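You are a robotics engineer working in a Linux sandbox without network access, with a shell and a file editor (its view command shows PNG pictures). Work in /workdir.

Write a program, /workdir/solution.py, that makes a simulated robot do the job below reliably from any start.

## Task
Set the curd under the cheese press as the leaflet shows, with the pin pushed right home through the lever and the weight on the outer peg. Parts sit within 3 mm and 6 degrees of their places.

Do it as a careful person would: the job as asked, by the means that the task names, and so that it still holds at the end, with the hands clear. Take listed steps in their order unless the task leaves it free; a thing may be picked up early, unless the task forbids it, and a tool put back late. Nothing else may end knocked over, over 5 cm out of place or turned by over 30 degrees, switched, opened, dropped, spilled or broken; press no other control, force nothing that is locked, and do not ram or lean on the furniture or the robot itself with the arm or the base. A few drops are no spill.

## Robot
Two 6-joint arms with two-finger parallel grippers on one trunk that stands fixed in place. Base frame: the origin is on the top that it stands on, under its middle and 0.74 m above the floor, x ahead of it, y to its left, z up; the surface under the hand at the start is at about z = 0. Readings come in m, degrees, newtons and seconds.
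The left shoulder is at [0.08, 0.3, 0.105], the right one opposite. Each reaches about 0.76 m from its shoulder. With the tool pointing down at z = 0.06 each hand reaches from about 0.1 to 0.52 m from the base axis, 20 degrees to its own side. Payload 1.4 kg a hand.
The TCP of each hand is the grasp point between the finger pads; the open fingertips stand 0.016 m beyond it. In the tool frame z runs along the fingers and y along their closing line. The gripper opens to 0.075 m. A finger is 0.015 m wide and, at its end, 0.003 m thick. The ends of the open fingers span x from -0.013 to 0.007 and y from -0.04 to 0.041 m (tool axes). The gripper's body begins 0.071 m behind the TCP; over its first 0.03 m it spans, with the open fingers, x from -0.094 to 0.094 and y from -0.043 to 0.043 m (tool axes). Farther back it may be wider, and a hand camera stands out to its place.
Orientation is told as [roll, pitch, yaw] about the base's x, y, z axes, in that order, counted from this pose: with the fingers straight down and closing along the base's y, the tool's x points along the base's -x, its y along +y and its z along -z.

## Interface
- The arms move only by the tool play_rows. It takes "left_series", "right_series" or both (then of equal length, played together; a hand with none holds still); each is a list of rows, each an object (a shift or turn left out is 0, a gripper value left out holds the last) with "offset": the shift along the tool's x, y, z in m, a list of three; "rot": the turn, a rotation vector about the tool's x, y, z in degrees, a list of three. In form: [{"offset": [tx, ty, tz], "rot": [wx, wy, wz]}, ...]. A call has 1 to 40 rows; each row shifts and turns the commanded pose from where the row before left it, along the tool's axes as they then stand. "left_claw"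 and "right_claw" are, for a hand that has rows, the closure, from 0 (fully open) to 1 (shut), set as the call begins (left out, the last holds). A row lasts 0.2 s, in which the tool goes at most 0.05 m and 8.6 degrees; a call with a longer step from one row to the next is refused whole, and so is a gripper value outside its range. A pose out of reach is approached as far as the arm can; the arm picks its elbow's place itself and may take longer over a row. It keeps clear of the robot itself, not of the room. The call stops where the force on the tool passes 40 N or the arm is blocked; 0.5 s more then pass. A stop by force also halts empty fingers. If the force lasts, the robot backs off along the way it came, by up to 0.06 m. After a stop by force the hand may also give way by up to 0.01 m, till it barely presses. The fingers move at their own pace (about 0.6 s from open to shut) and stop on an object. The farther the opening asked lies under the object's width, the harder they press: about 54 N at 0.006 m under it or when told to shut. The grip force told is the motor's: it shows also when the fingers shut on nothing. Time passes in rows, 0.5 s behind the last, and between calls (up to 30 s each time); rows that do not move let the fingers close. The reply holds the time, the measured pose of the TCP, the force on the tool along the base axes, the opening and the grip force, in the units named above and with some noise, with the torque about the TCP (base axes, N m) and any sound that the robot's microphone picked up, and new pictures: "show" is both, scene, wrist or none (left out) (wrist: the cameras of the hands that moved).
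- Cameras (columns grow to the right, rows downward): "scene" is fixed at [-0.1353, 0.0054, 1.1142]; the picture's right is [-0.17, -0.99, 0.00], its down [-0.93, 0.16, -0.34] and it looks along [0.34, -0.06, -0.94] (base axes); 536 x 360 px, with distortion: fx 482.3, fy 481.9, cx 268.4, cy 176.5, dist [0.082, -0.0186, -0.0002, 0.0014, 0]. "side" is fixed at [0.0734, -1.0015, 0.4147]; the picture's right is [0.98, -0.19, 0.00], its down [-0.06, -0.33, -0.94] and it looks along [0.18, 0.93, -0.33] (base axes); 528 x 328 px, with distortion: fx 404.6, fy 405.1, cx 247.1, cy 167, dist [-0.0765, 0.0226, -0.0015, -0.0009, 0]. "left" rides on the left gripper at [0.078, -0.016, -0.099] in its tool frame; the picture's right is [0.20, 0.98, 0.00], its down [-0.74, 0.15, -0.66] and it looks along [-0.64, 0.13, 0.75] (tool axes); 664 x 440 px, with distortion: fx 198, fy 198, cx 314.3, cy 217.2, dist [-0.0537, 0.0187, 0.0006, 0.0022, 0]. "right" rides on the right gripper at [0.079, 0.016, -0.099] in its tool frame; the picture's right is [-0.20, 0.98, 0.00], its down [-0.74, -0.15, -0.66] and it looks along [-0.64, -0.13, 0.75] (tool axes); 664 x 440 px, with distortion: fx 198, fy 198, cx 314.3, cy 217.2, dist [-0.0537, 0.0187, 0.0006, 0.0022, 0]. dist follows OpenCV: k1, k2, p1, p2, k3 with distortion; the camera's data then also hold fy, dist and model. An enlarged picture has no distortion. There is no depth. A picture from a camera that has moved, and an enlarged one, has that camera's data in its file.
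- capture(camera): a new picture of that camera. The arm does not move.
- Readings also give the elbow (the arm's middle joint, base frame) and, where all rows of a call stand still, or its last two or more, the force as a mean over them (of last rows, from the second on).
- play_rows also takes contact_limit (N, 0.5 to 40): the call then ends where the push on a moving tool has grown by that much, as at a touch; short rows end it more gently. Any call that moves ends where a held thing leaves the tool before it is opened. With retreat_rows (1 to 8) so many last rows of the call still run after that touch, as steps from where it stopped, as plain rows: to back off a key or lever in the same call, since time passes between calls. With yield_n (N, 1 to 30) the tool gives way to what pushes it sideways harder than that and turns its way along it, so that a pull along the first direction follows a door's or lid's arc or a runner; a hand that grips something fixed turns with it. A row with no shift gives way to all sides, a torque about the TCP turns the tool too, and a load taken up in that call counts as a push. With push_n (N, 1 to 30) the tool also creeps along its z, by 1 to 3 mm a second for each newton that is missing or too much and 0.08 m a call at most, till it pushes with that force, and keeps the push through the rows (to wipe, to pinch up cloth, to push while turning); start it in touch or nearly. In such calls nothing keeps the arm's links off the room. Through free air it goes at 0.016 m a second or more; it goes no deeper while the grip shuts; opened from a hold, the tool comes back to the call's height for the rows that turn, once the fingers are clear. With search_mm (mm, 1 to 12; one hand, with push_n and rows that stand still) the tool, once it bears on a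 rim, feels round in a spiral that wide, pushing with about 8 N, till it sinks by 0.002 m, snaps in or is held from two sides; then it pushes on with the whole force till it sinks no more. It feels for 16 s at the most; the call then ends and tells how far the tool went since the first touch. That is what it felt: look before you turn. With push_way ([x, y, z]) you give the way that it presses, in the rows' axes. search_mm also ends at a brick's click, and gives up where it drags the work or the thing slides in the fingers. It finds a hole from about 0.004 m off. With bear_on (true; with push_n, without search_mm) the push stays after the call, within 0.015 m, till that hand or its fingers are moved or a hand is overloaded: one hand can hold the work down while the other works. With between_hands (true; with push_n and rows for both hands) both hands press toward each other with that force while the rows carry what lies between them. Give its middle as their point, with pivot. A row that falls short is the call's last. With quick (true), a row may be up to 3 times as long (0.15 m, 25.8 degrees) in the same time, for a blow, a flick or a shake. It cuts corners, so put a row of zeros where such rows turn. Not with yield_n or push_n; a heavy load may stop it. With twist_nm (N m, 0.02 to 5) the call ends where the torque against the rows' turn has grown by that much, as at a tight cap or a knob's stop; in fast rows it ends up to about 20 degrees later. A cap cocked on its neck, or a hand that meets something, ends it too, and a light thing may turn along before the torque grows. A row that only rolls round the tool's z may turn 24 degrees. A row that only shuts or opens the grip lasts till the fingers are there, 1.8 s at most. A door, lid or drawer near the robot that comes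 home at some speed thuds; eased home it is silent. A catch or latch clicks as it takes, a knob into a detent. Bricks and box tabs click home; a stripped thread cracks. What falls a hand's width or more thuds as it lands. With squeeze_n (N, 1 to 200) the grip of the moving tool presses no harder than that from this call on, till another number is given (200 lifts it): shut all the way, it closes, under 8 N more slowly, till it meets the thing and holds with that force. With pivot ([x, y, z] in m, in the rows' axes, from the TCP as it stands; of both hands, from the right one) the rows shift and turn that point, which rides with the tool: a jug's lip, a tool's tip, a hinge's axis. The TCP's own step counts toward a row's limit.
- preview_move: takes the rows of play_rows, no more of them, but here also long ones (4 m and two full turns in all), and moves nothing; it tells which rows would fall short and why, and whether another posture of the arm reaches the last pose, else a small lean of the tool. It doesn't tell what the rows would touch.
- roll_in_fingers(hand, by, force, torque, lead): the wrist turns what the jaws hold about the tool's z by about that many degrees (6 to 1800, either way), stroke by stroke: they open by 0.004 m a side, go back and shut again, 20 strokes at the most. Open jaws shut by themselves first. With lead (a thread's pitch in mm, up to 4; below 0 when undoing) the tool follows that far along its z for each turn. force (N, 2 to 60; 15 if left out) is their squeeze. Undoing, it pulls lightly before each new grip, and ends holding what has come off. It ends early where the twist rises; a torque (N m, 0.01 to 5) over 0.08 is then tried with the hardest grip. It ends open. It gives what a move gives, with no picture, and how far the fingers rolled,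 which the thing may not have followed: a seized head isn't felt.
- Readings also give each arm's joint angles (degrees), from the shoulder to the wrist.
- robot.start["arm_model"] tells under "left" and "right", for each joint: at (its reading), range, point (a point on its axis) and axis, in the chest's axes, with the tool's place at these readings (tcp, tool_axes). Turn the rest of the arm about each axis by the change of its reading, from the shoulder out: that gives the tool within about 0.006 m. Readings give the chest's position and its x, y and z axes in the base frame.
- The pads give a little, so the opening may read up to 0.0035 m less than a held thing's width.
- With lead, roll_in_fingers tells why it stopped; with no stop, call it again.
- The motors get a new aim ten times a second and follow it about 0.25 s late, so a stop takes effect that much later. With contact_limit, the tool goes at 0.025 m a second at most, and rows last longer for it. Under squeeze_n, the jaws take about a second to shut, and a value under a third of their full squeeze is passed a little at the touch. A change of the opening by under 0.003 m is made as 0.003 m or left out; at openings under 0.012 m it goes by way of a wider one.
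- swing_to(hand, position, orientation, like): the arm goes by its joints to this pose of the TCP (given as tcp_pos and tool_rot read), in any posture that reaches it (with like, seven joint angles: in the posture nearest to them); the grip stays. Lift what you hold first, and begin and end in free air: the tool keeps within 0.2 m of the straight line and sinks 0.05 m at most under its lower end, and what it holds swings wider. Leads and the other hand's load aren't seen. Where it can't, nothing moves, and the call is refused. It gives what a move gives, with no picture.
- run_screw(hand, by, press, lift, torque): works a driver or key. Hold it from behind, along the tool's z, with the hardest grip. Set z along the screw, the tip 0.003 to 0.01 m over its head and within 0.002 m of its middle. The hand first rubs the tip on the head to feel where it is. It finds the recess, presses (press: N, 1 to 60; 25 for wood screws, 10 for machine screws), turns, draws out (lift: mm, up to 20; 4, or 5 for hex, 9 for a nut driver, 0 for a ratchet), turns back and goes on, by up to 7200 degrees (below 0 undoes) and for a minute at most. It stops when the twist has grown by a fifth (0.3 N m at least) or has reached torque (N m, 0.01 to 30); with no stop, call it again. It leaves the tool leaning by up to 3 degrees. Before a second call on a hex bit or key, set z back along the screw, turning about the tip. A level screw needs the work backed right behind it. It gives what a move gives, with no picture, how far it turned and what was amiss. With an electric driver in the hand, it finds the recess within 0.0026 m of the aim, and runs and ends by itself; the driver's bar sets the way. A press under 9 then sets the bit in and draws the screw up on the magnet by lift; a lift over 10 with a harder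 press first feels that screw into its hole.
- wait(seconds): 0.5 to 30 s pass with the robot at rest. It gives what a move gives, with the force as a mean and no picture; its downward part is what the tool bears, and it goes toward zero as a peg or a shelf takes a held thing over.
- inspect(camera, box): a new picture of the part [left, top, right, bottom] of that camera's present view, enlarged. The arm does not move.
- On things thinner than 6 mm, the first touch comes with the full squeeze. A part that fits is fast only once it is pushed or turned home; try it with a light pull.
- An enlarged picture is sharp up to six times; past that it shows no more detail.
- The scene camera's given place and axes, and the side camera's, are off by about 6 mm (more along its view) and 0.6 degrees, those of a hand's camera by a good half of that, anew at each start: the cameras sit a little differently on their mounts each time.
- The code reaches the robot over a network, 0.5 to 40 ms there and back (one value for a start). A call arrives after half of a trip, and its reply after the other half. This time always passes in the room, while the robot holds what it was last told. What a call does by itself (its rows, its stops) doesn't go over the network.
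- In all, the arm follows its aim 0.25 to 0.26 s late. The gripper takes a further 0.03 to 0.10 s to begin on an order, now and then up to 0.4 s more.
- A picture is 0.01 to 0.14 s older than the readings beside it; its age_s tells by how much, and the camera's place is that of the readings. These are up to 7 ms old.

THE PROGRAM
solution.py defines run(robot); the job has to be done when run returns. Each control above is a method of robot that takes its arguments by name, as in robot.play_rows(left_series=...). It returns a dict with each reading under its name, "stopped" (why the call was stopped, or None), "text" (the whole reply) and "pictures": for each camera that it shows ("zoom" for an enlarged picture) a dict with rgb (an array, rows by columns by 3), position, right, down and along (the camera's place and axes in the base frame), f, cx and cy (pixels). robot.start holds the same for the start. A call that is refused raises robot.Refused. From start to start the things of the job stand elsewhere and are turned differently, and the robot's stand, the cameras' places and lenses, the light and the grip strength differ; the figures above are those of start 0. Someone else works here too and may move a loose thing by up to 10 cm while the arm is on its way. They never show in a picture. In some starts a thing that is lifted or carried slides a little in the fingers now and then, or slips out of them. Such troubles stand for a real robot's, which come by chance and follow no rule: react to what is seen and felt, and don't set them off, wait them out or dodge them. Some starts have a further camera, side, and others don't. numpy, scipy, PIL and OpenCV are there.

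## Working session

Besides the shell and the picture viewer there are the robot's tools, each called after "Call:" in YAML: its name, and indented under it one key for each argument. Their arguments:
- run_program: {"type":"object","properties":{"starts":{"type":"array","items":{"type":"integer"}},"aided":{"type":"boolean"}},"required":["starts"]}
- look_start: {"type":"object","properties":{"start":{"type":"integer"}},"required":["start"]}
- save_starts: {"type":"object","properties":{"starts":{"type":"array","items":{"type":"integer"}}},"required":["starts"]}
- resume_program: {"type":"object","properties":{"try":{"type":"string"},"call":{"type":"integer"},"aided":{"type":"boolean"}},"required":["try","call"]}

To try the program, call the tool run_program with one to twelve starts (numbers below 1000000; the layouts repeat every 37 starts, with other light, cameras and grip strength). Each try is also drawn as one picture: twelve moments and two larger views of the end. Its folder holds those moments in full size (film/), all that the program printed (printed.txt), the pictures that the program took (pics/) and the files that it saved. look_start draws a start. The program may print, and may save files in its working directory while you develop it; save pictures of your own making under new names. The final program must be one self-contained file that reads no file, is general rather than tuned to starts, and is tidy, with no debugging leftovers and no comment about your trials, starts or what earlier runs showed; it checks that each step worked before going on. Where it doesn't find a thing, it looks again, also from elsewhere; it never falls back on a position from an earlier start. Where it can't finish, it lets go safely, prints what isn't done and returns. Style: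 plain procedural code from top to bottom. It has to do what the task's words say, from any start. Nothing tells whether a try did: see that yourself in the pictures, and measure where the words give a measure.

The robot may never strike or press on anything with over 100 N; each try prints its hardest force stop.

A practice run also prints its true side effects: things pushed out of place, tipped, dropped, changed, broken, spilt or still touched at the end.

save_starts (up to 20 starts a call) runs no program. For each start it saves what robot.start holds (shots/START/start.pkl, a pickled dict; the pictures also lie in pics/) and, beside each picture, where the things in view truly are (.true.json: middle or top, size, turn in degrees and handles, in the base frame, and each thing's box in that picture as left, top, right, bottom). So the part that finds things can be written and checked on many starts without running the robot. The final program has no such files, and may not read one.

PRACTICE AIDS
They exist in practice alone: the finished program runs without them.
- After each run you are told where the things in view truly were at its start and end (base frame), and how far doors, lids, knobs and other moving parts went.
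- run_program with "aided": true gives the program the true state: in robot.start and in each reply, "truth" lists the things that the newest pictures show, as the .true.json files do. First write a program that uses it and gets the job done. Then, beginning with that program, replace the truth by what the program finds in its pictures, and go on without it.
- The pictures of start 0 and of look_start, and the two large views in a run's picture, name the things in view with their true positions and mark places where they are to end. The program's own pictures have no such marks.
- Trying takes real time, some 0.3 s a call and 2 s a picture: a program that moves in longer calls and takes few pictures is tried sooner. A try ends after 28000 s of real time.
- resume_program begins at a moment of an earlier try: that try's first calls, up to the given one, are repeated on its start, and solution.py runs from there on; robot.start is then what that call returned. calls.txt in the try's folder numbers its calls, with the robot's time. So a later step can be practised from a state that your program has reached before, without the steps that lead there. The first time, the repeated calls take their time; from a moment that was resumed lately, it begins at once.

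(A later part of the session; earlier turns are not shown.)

View /tmp/s333.png

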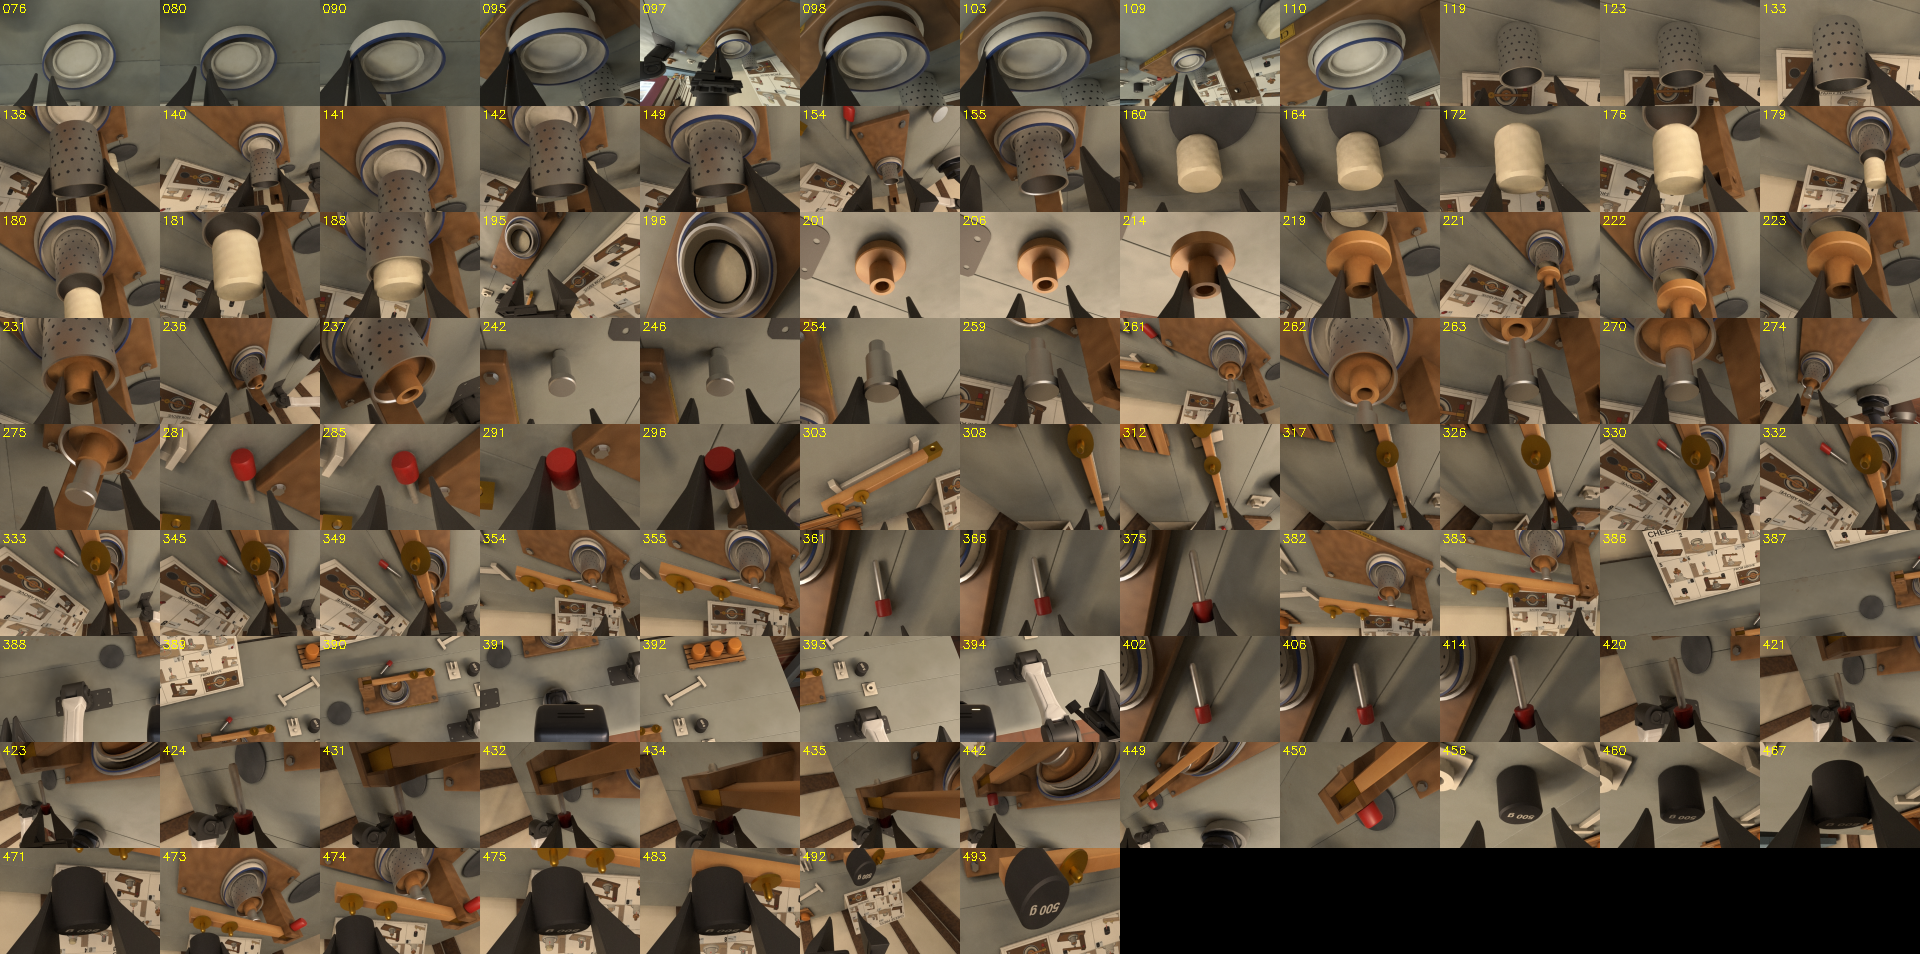

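View /tmp/s337.png

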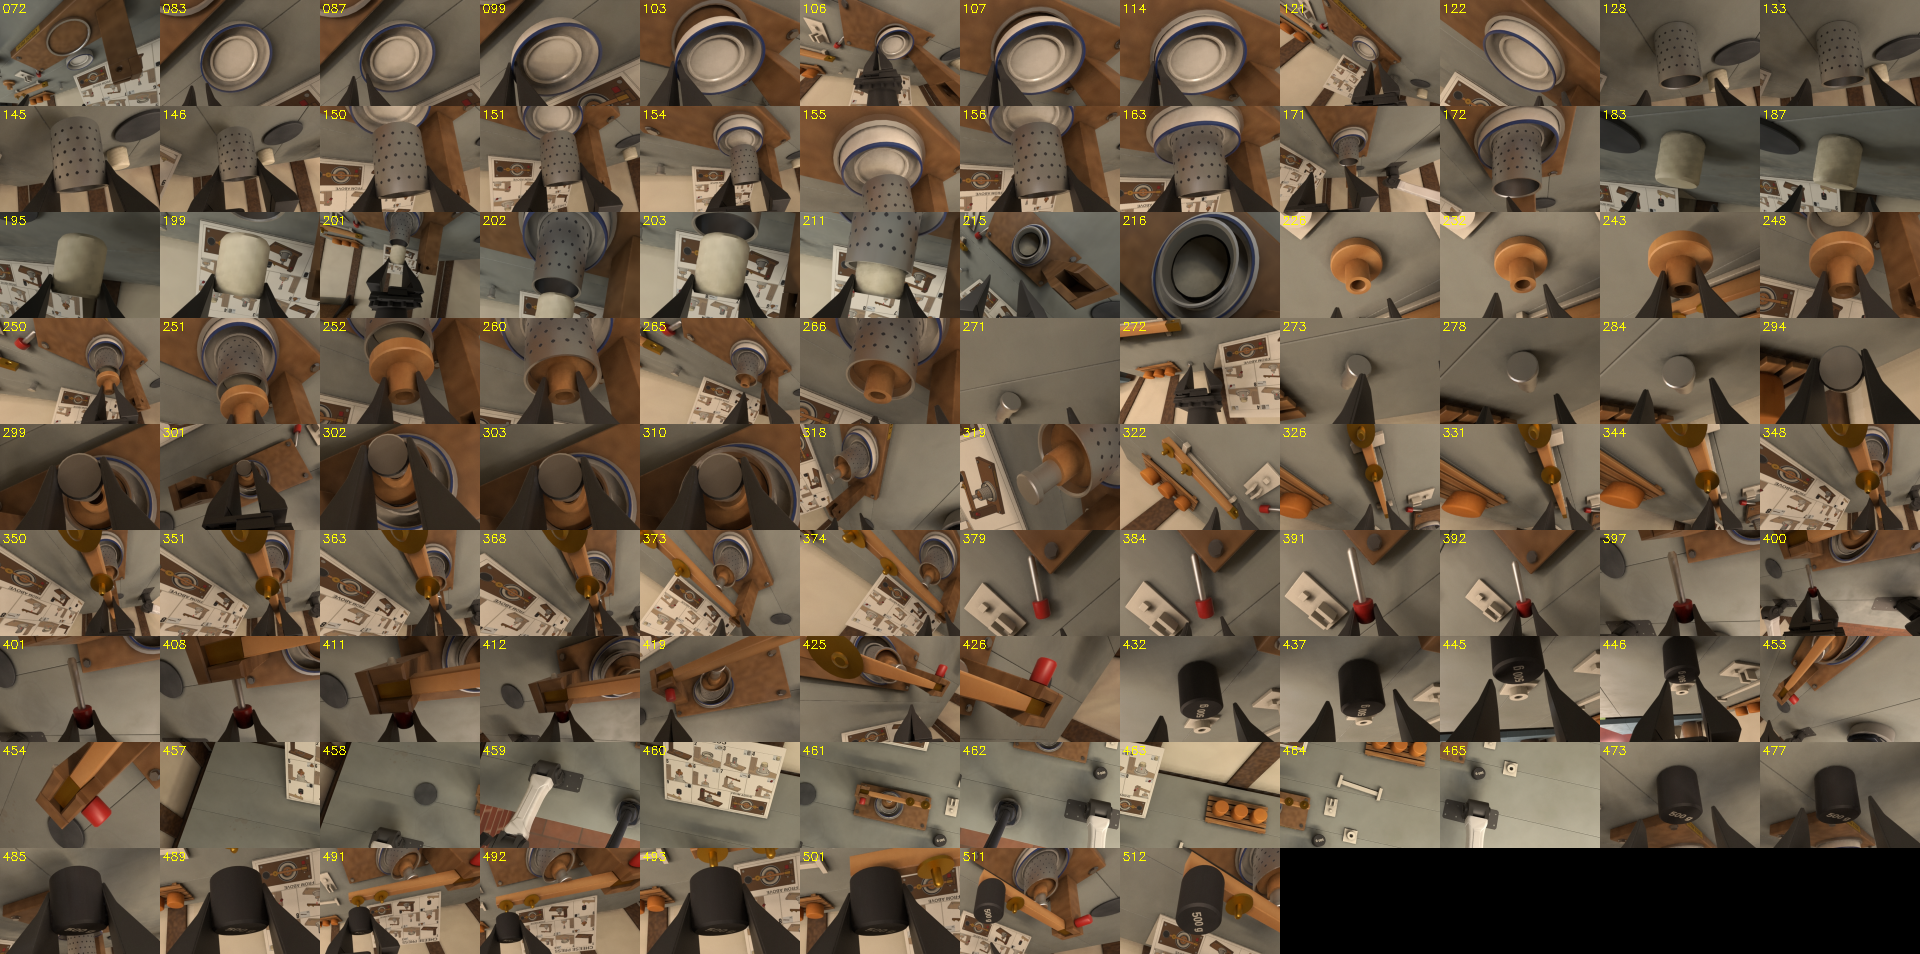

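View /tmp/s338.png

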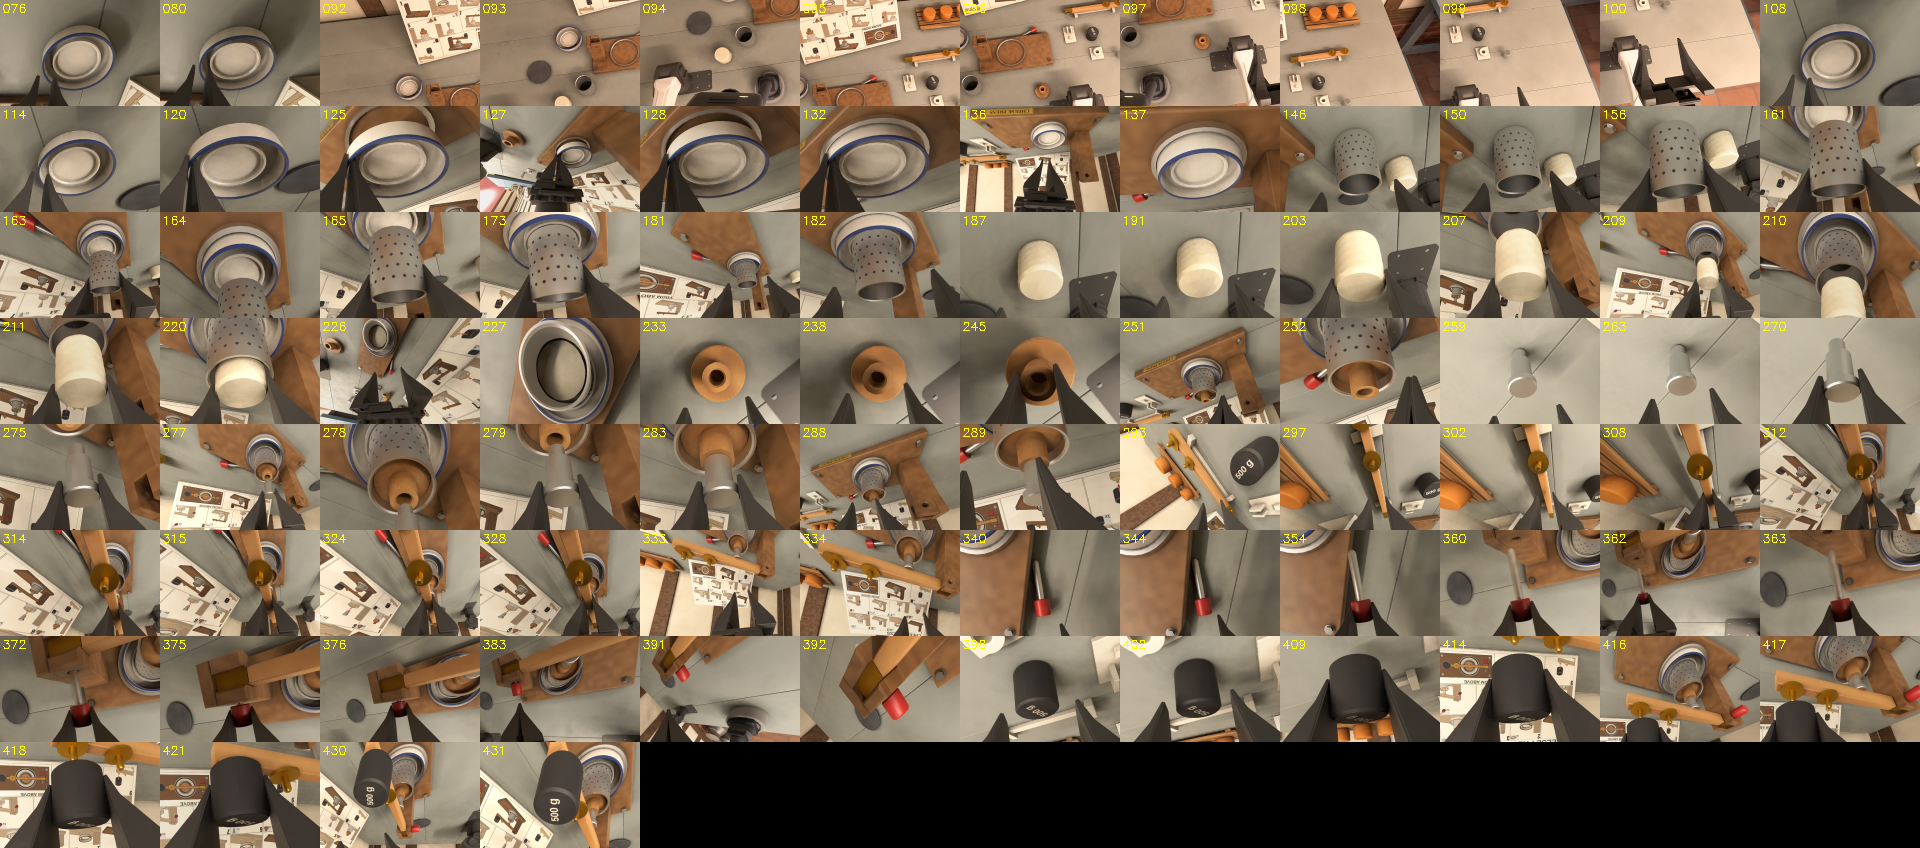

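View /tmp/s362.png

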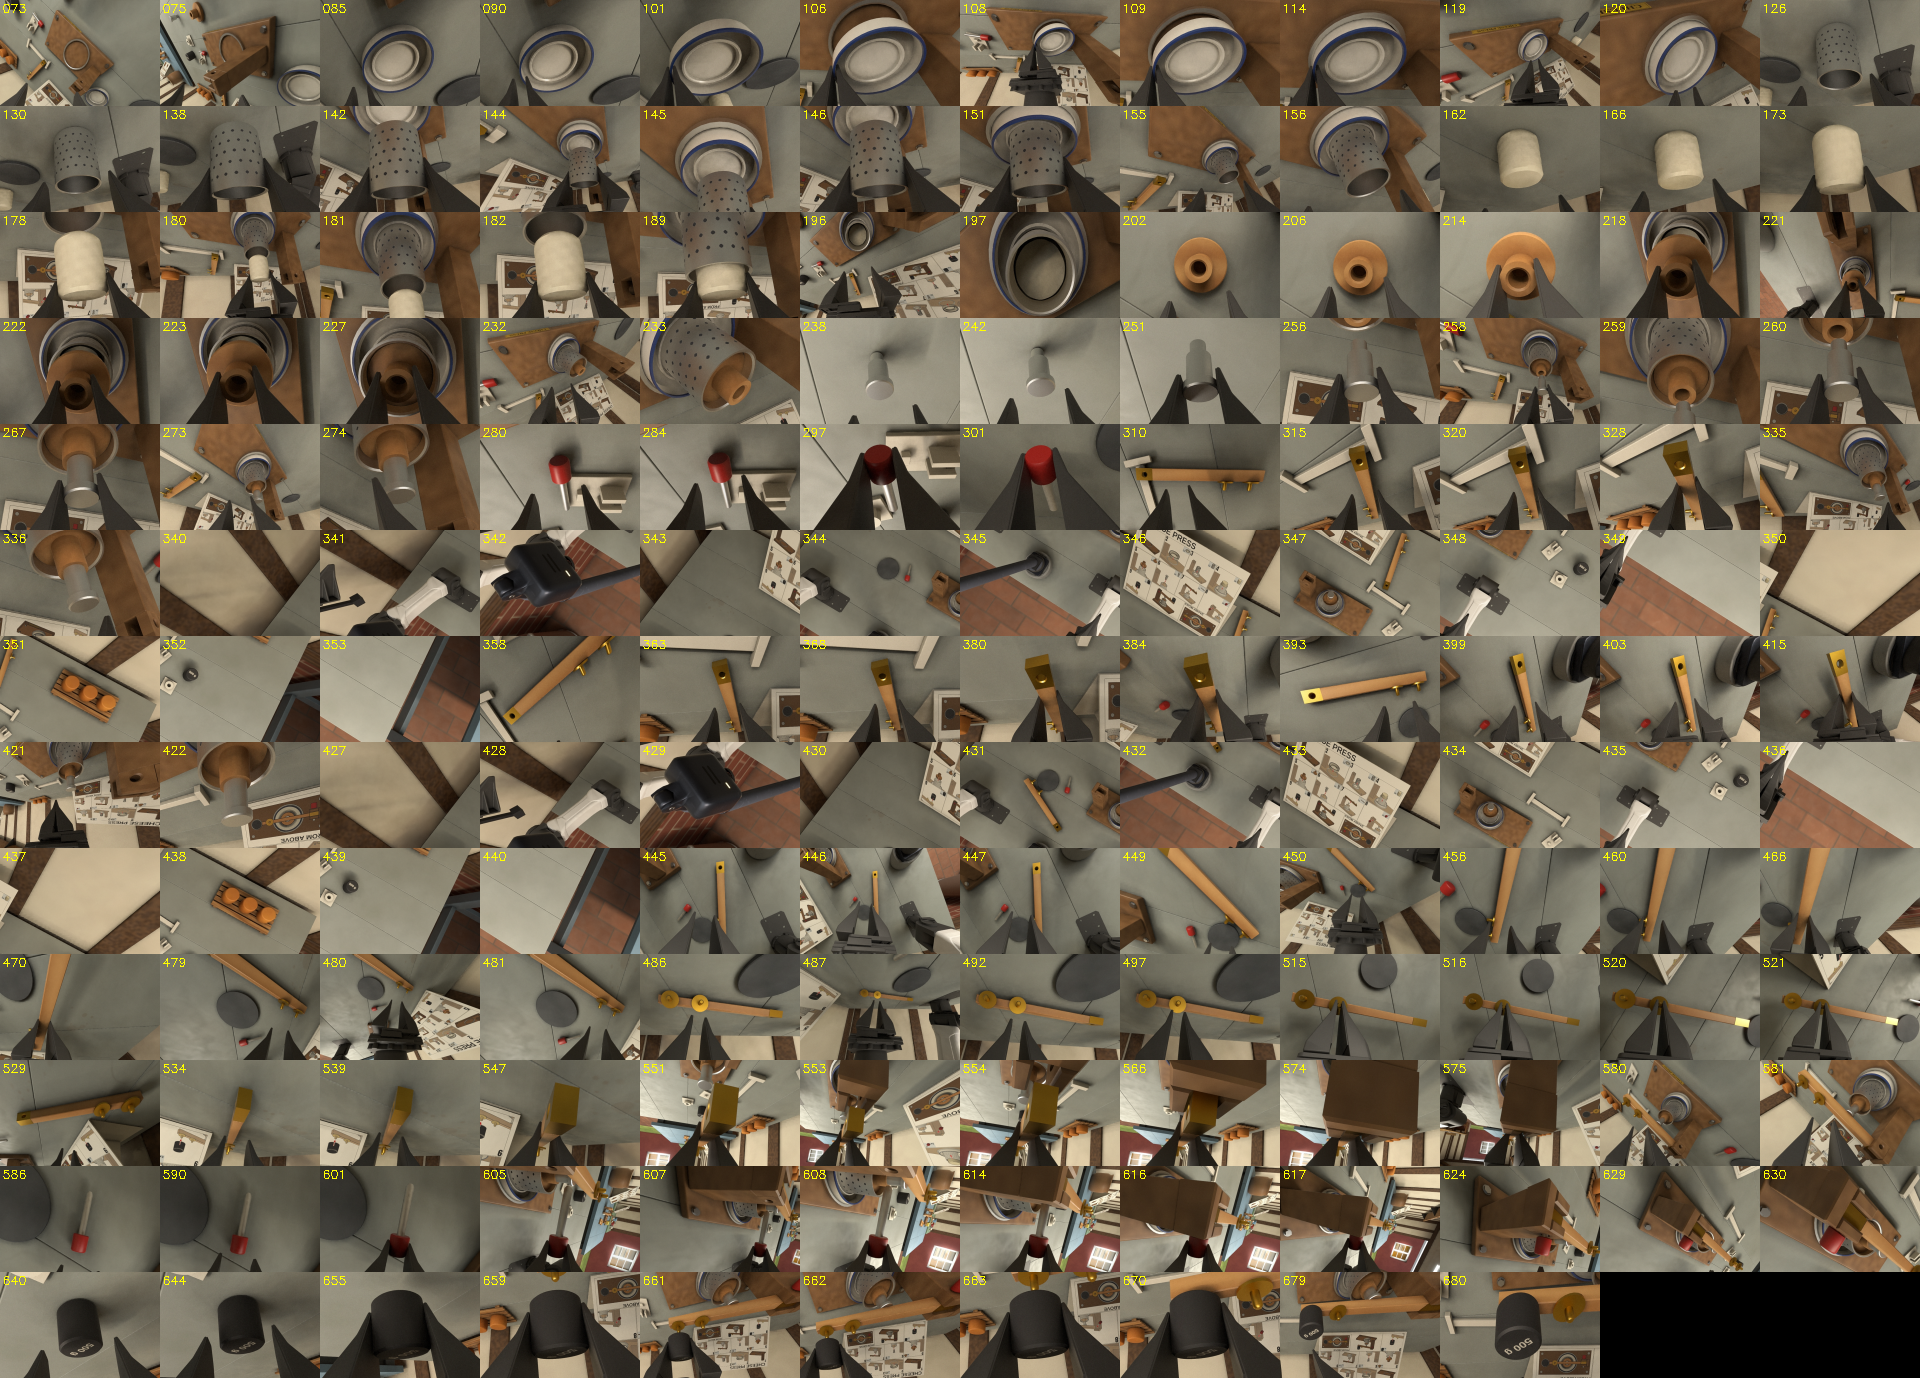

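View /tmp/s365.png

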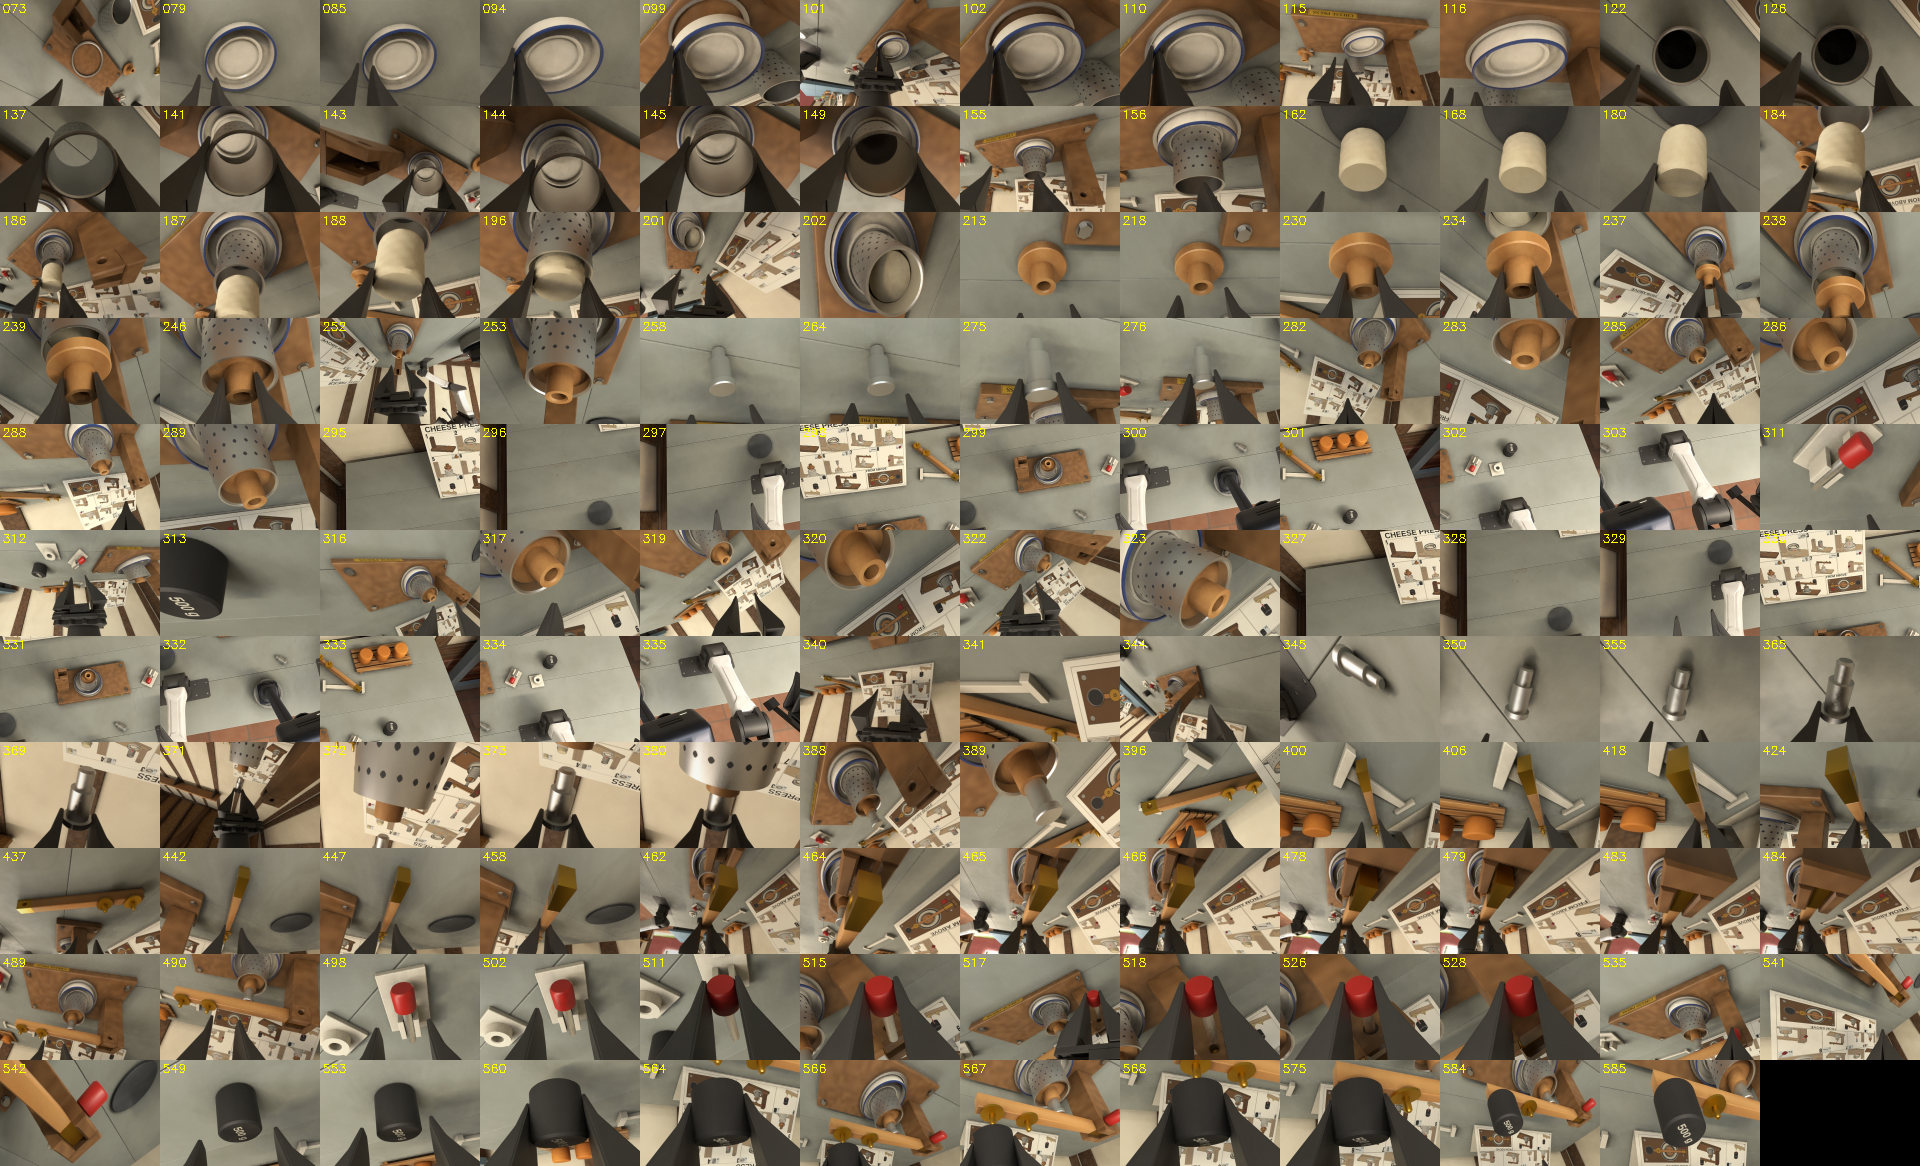

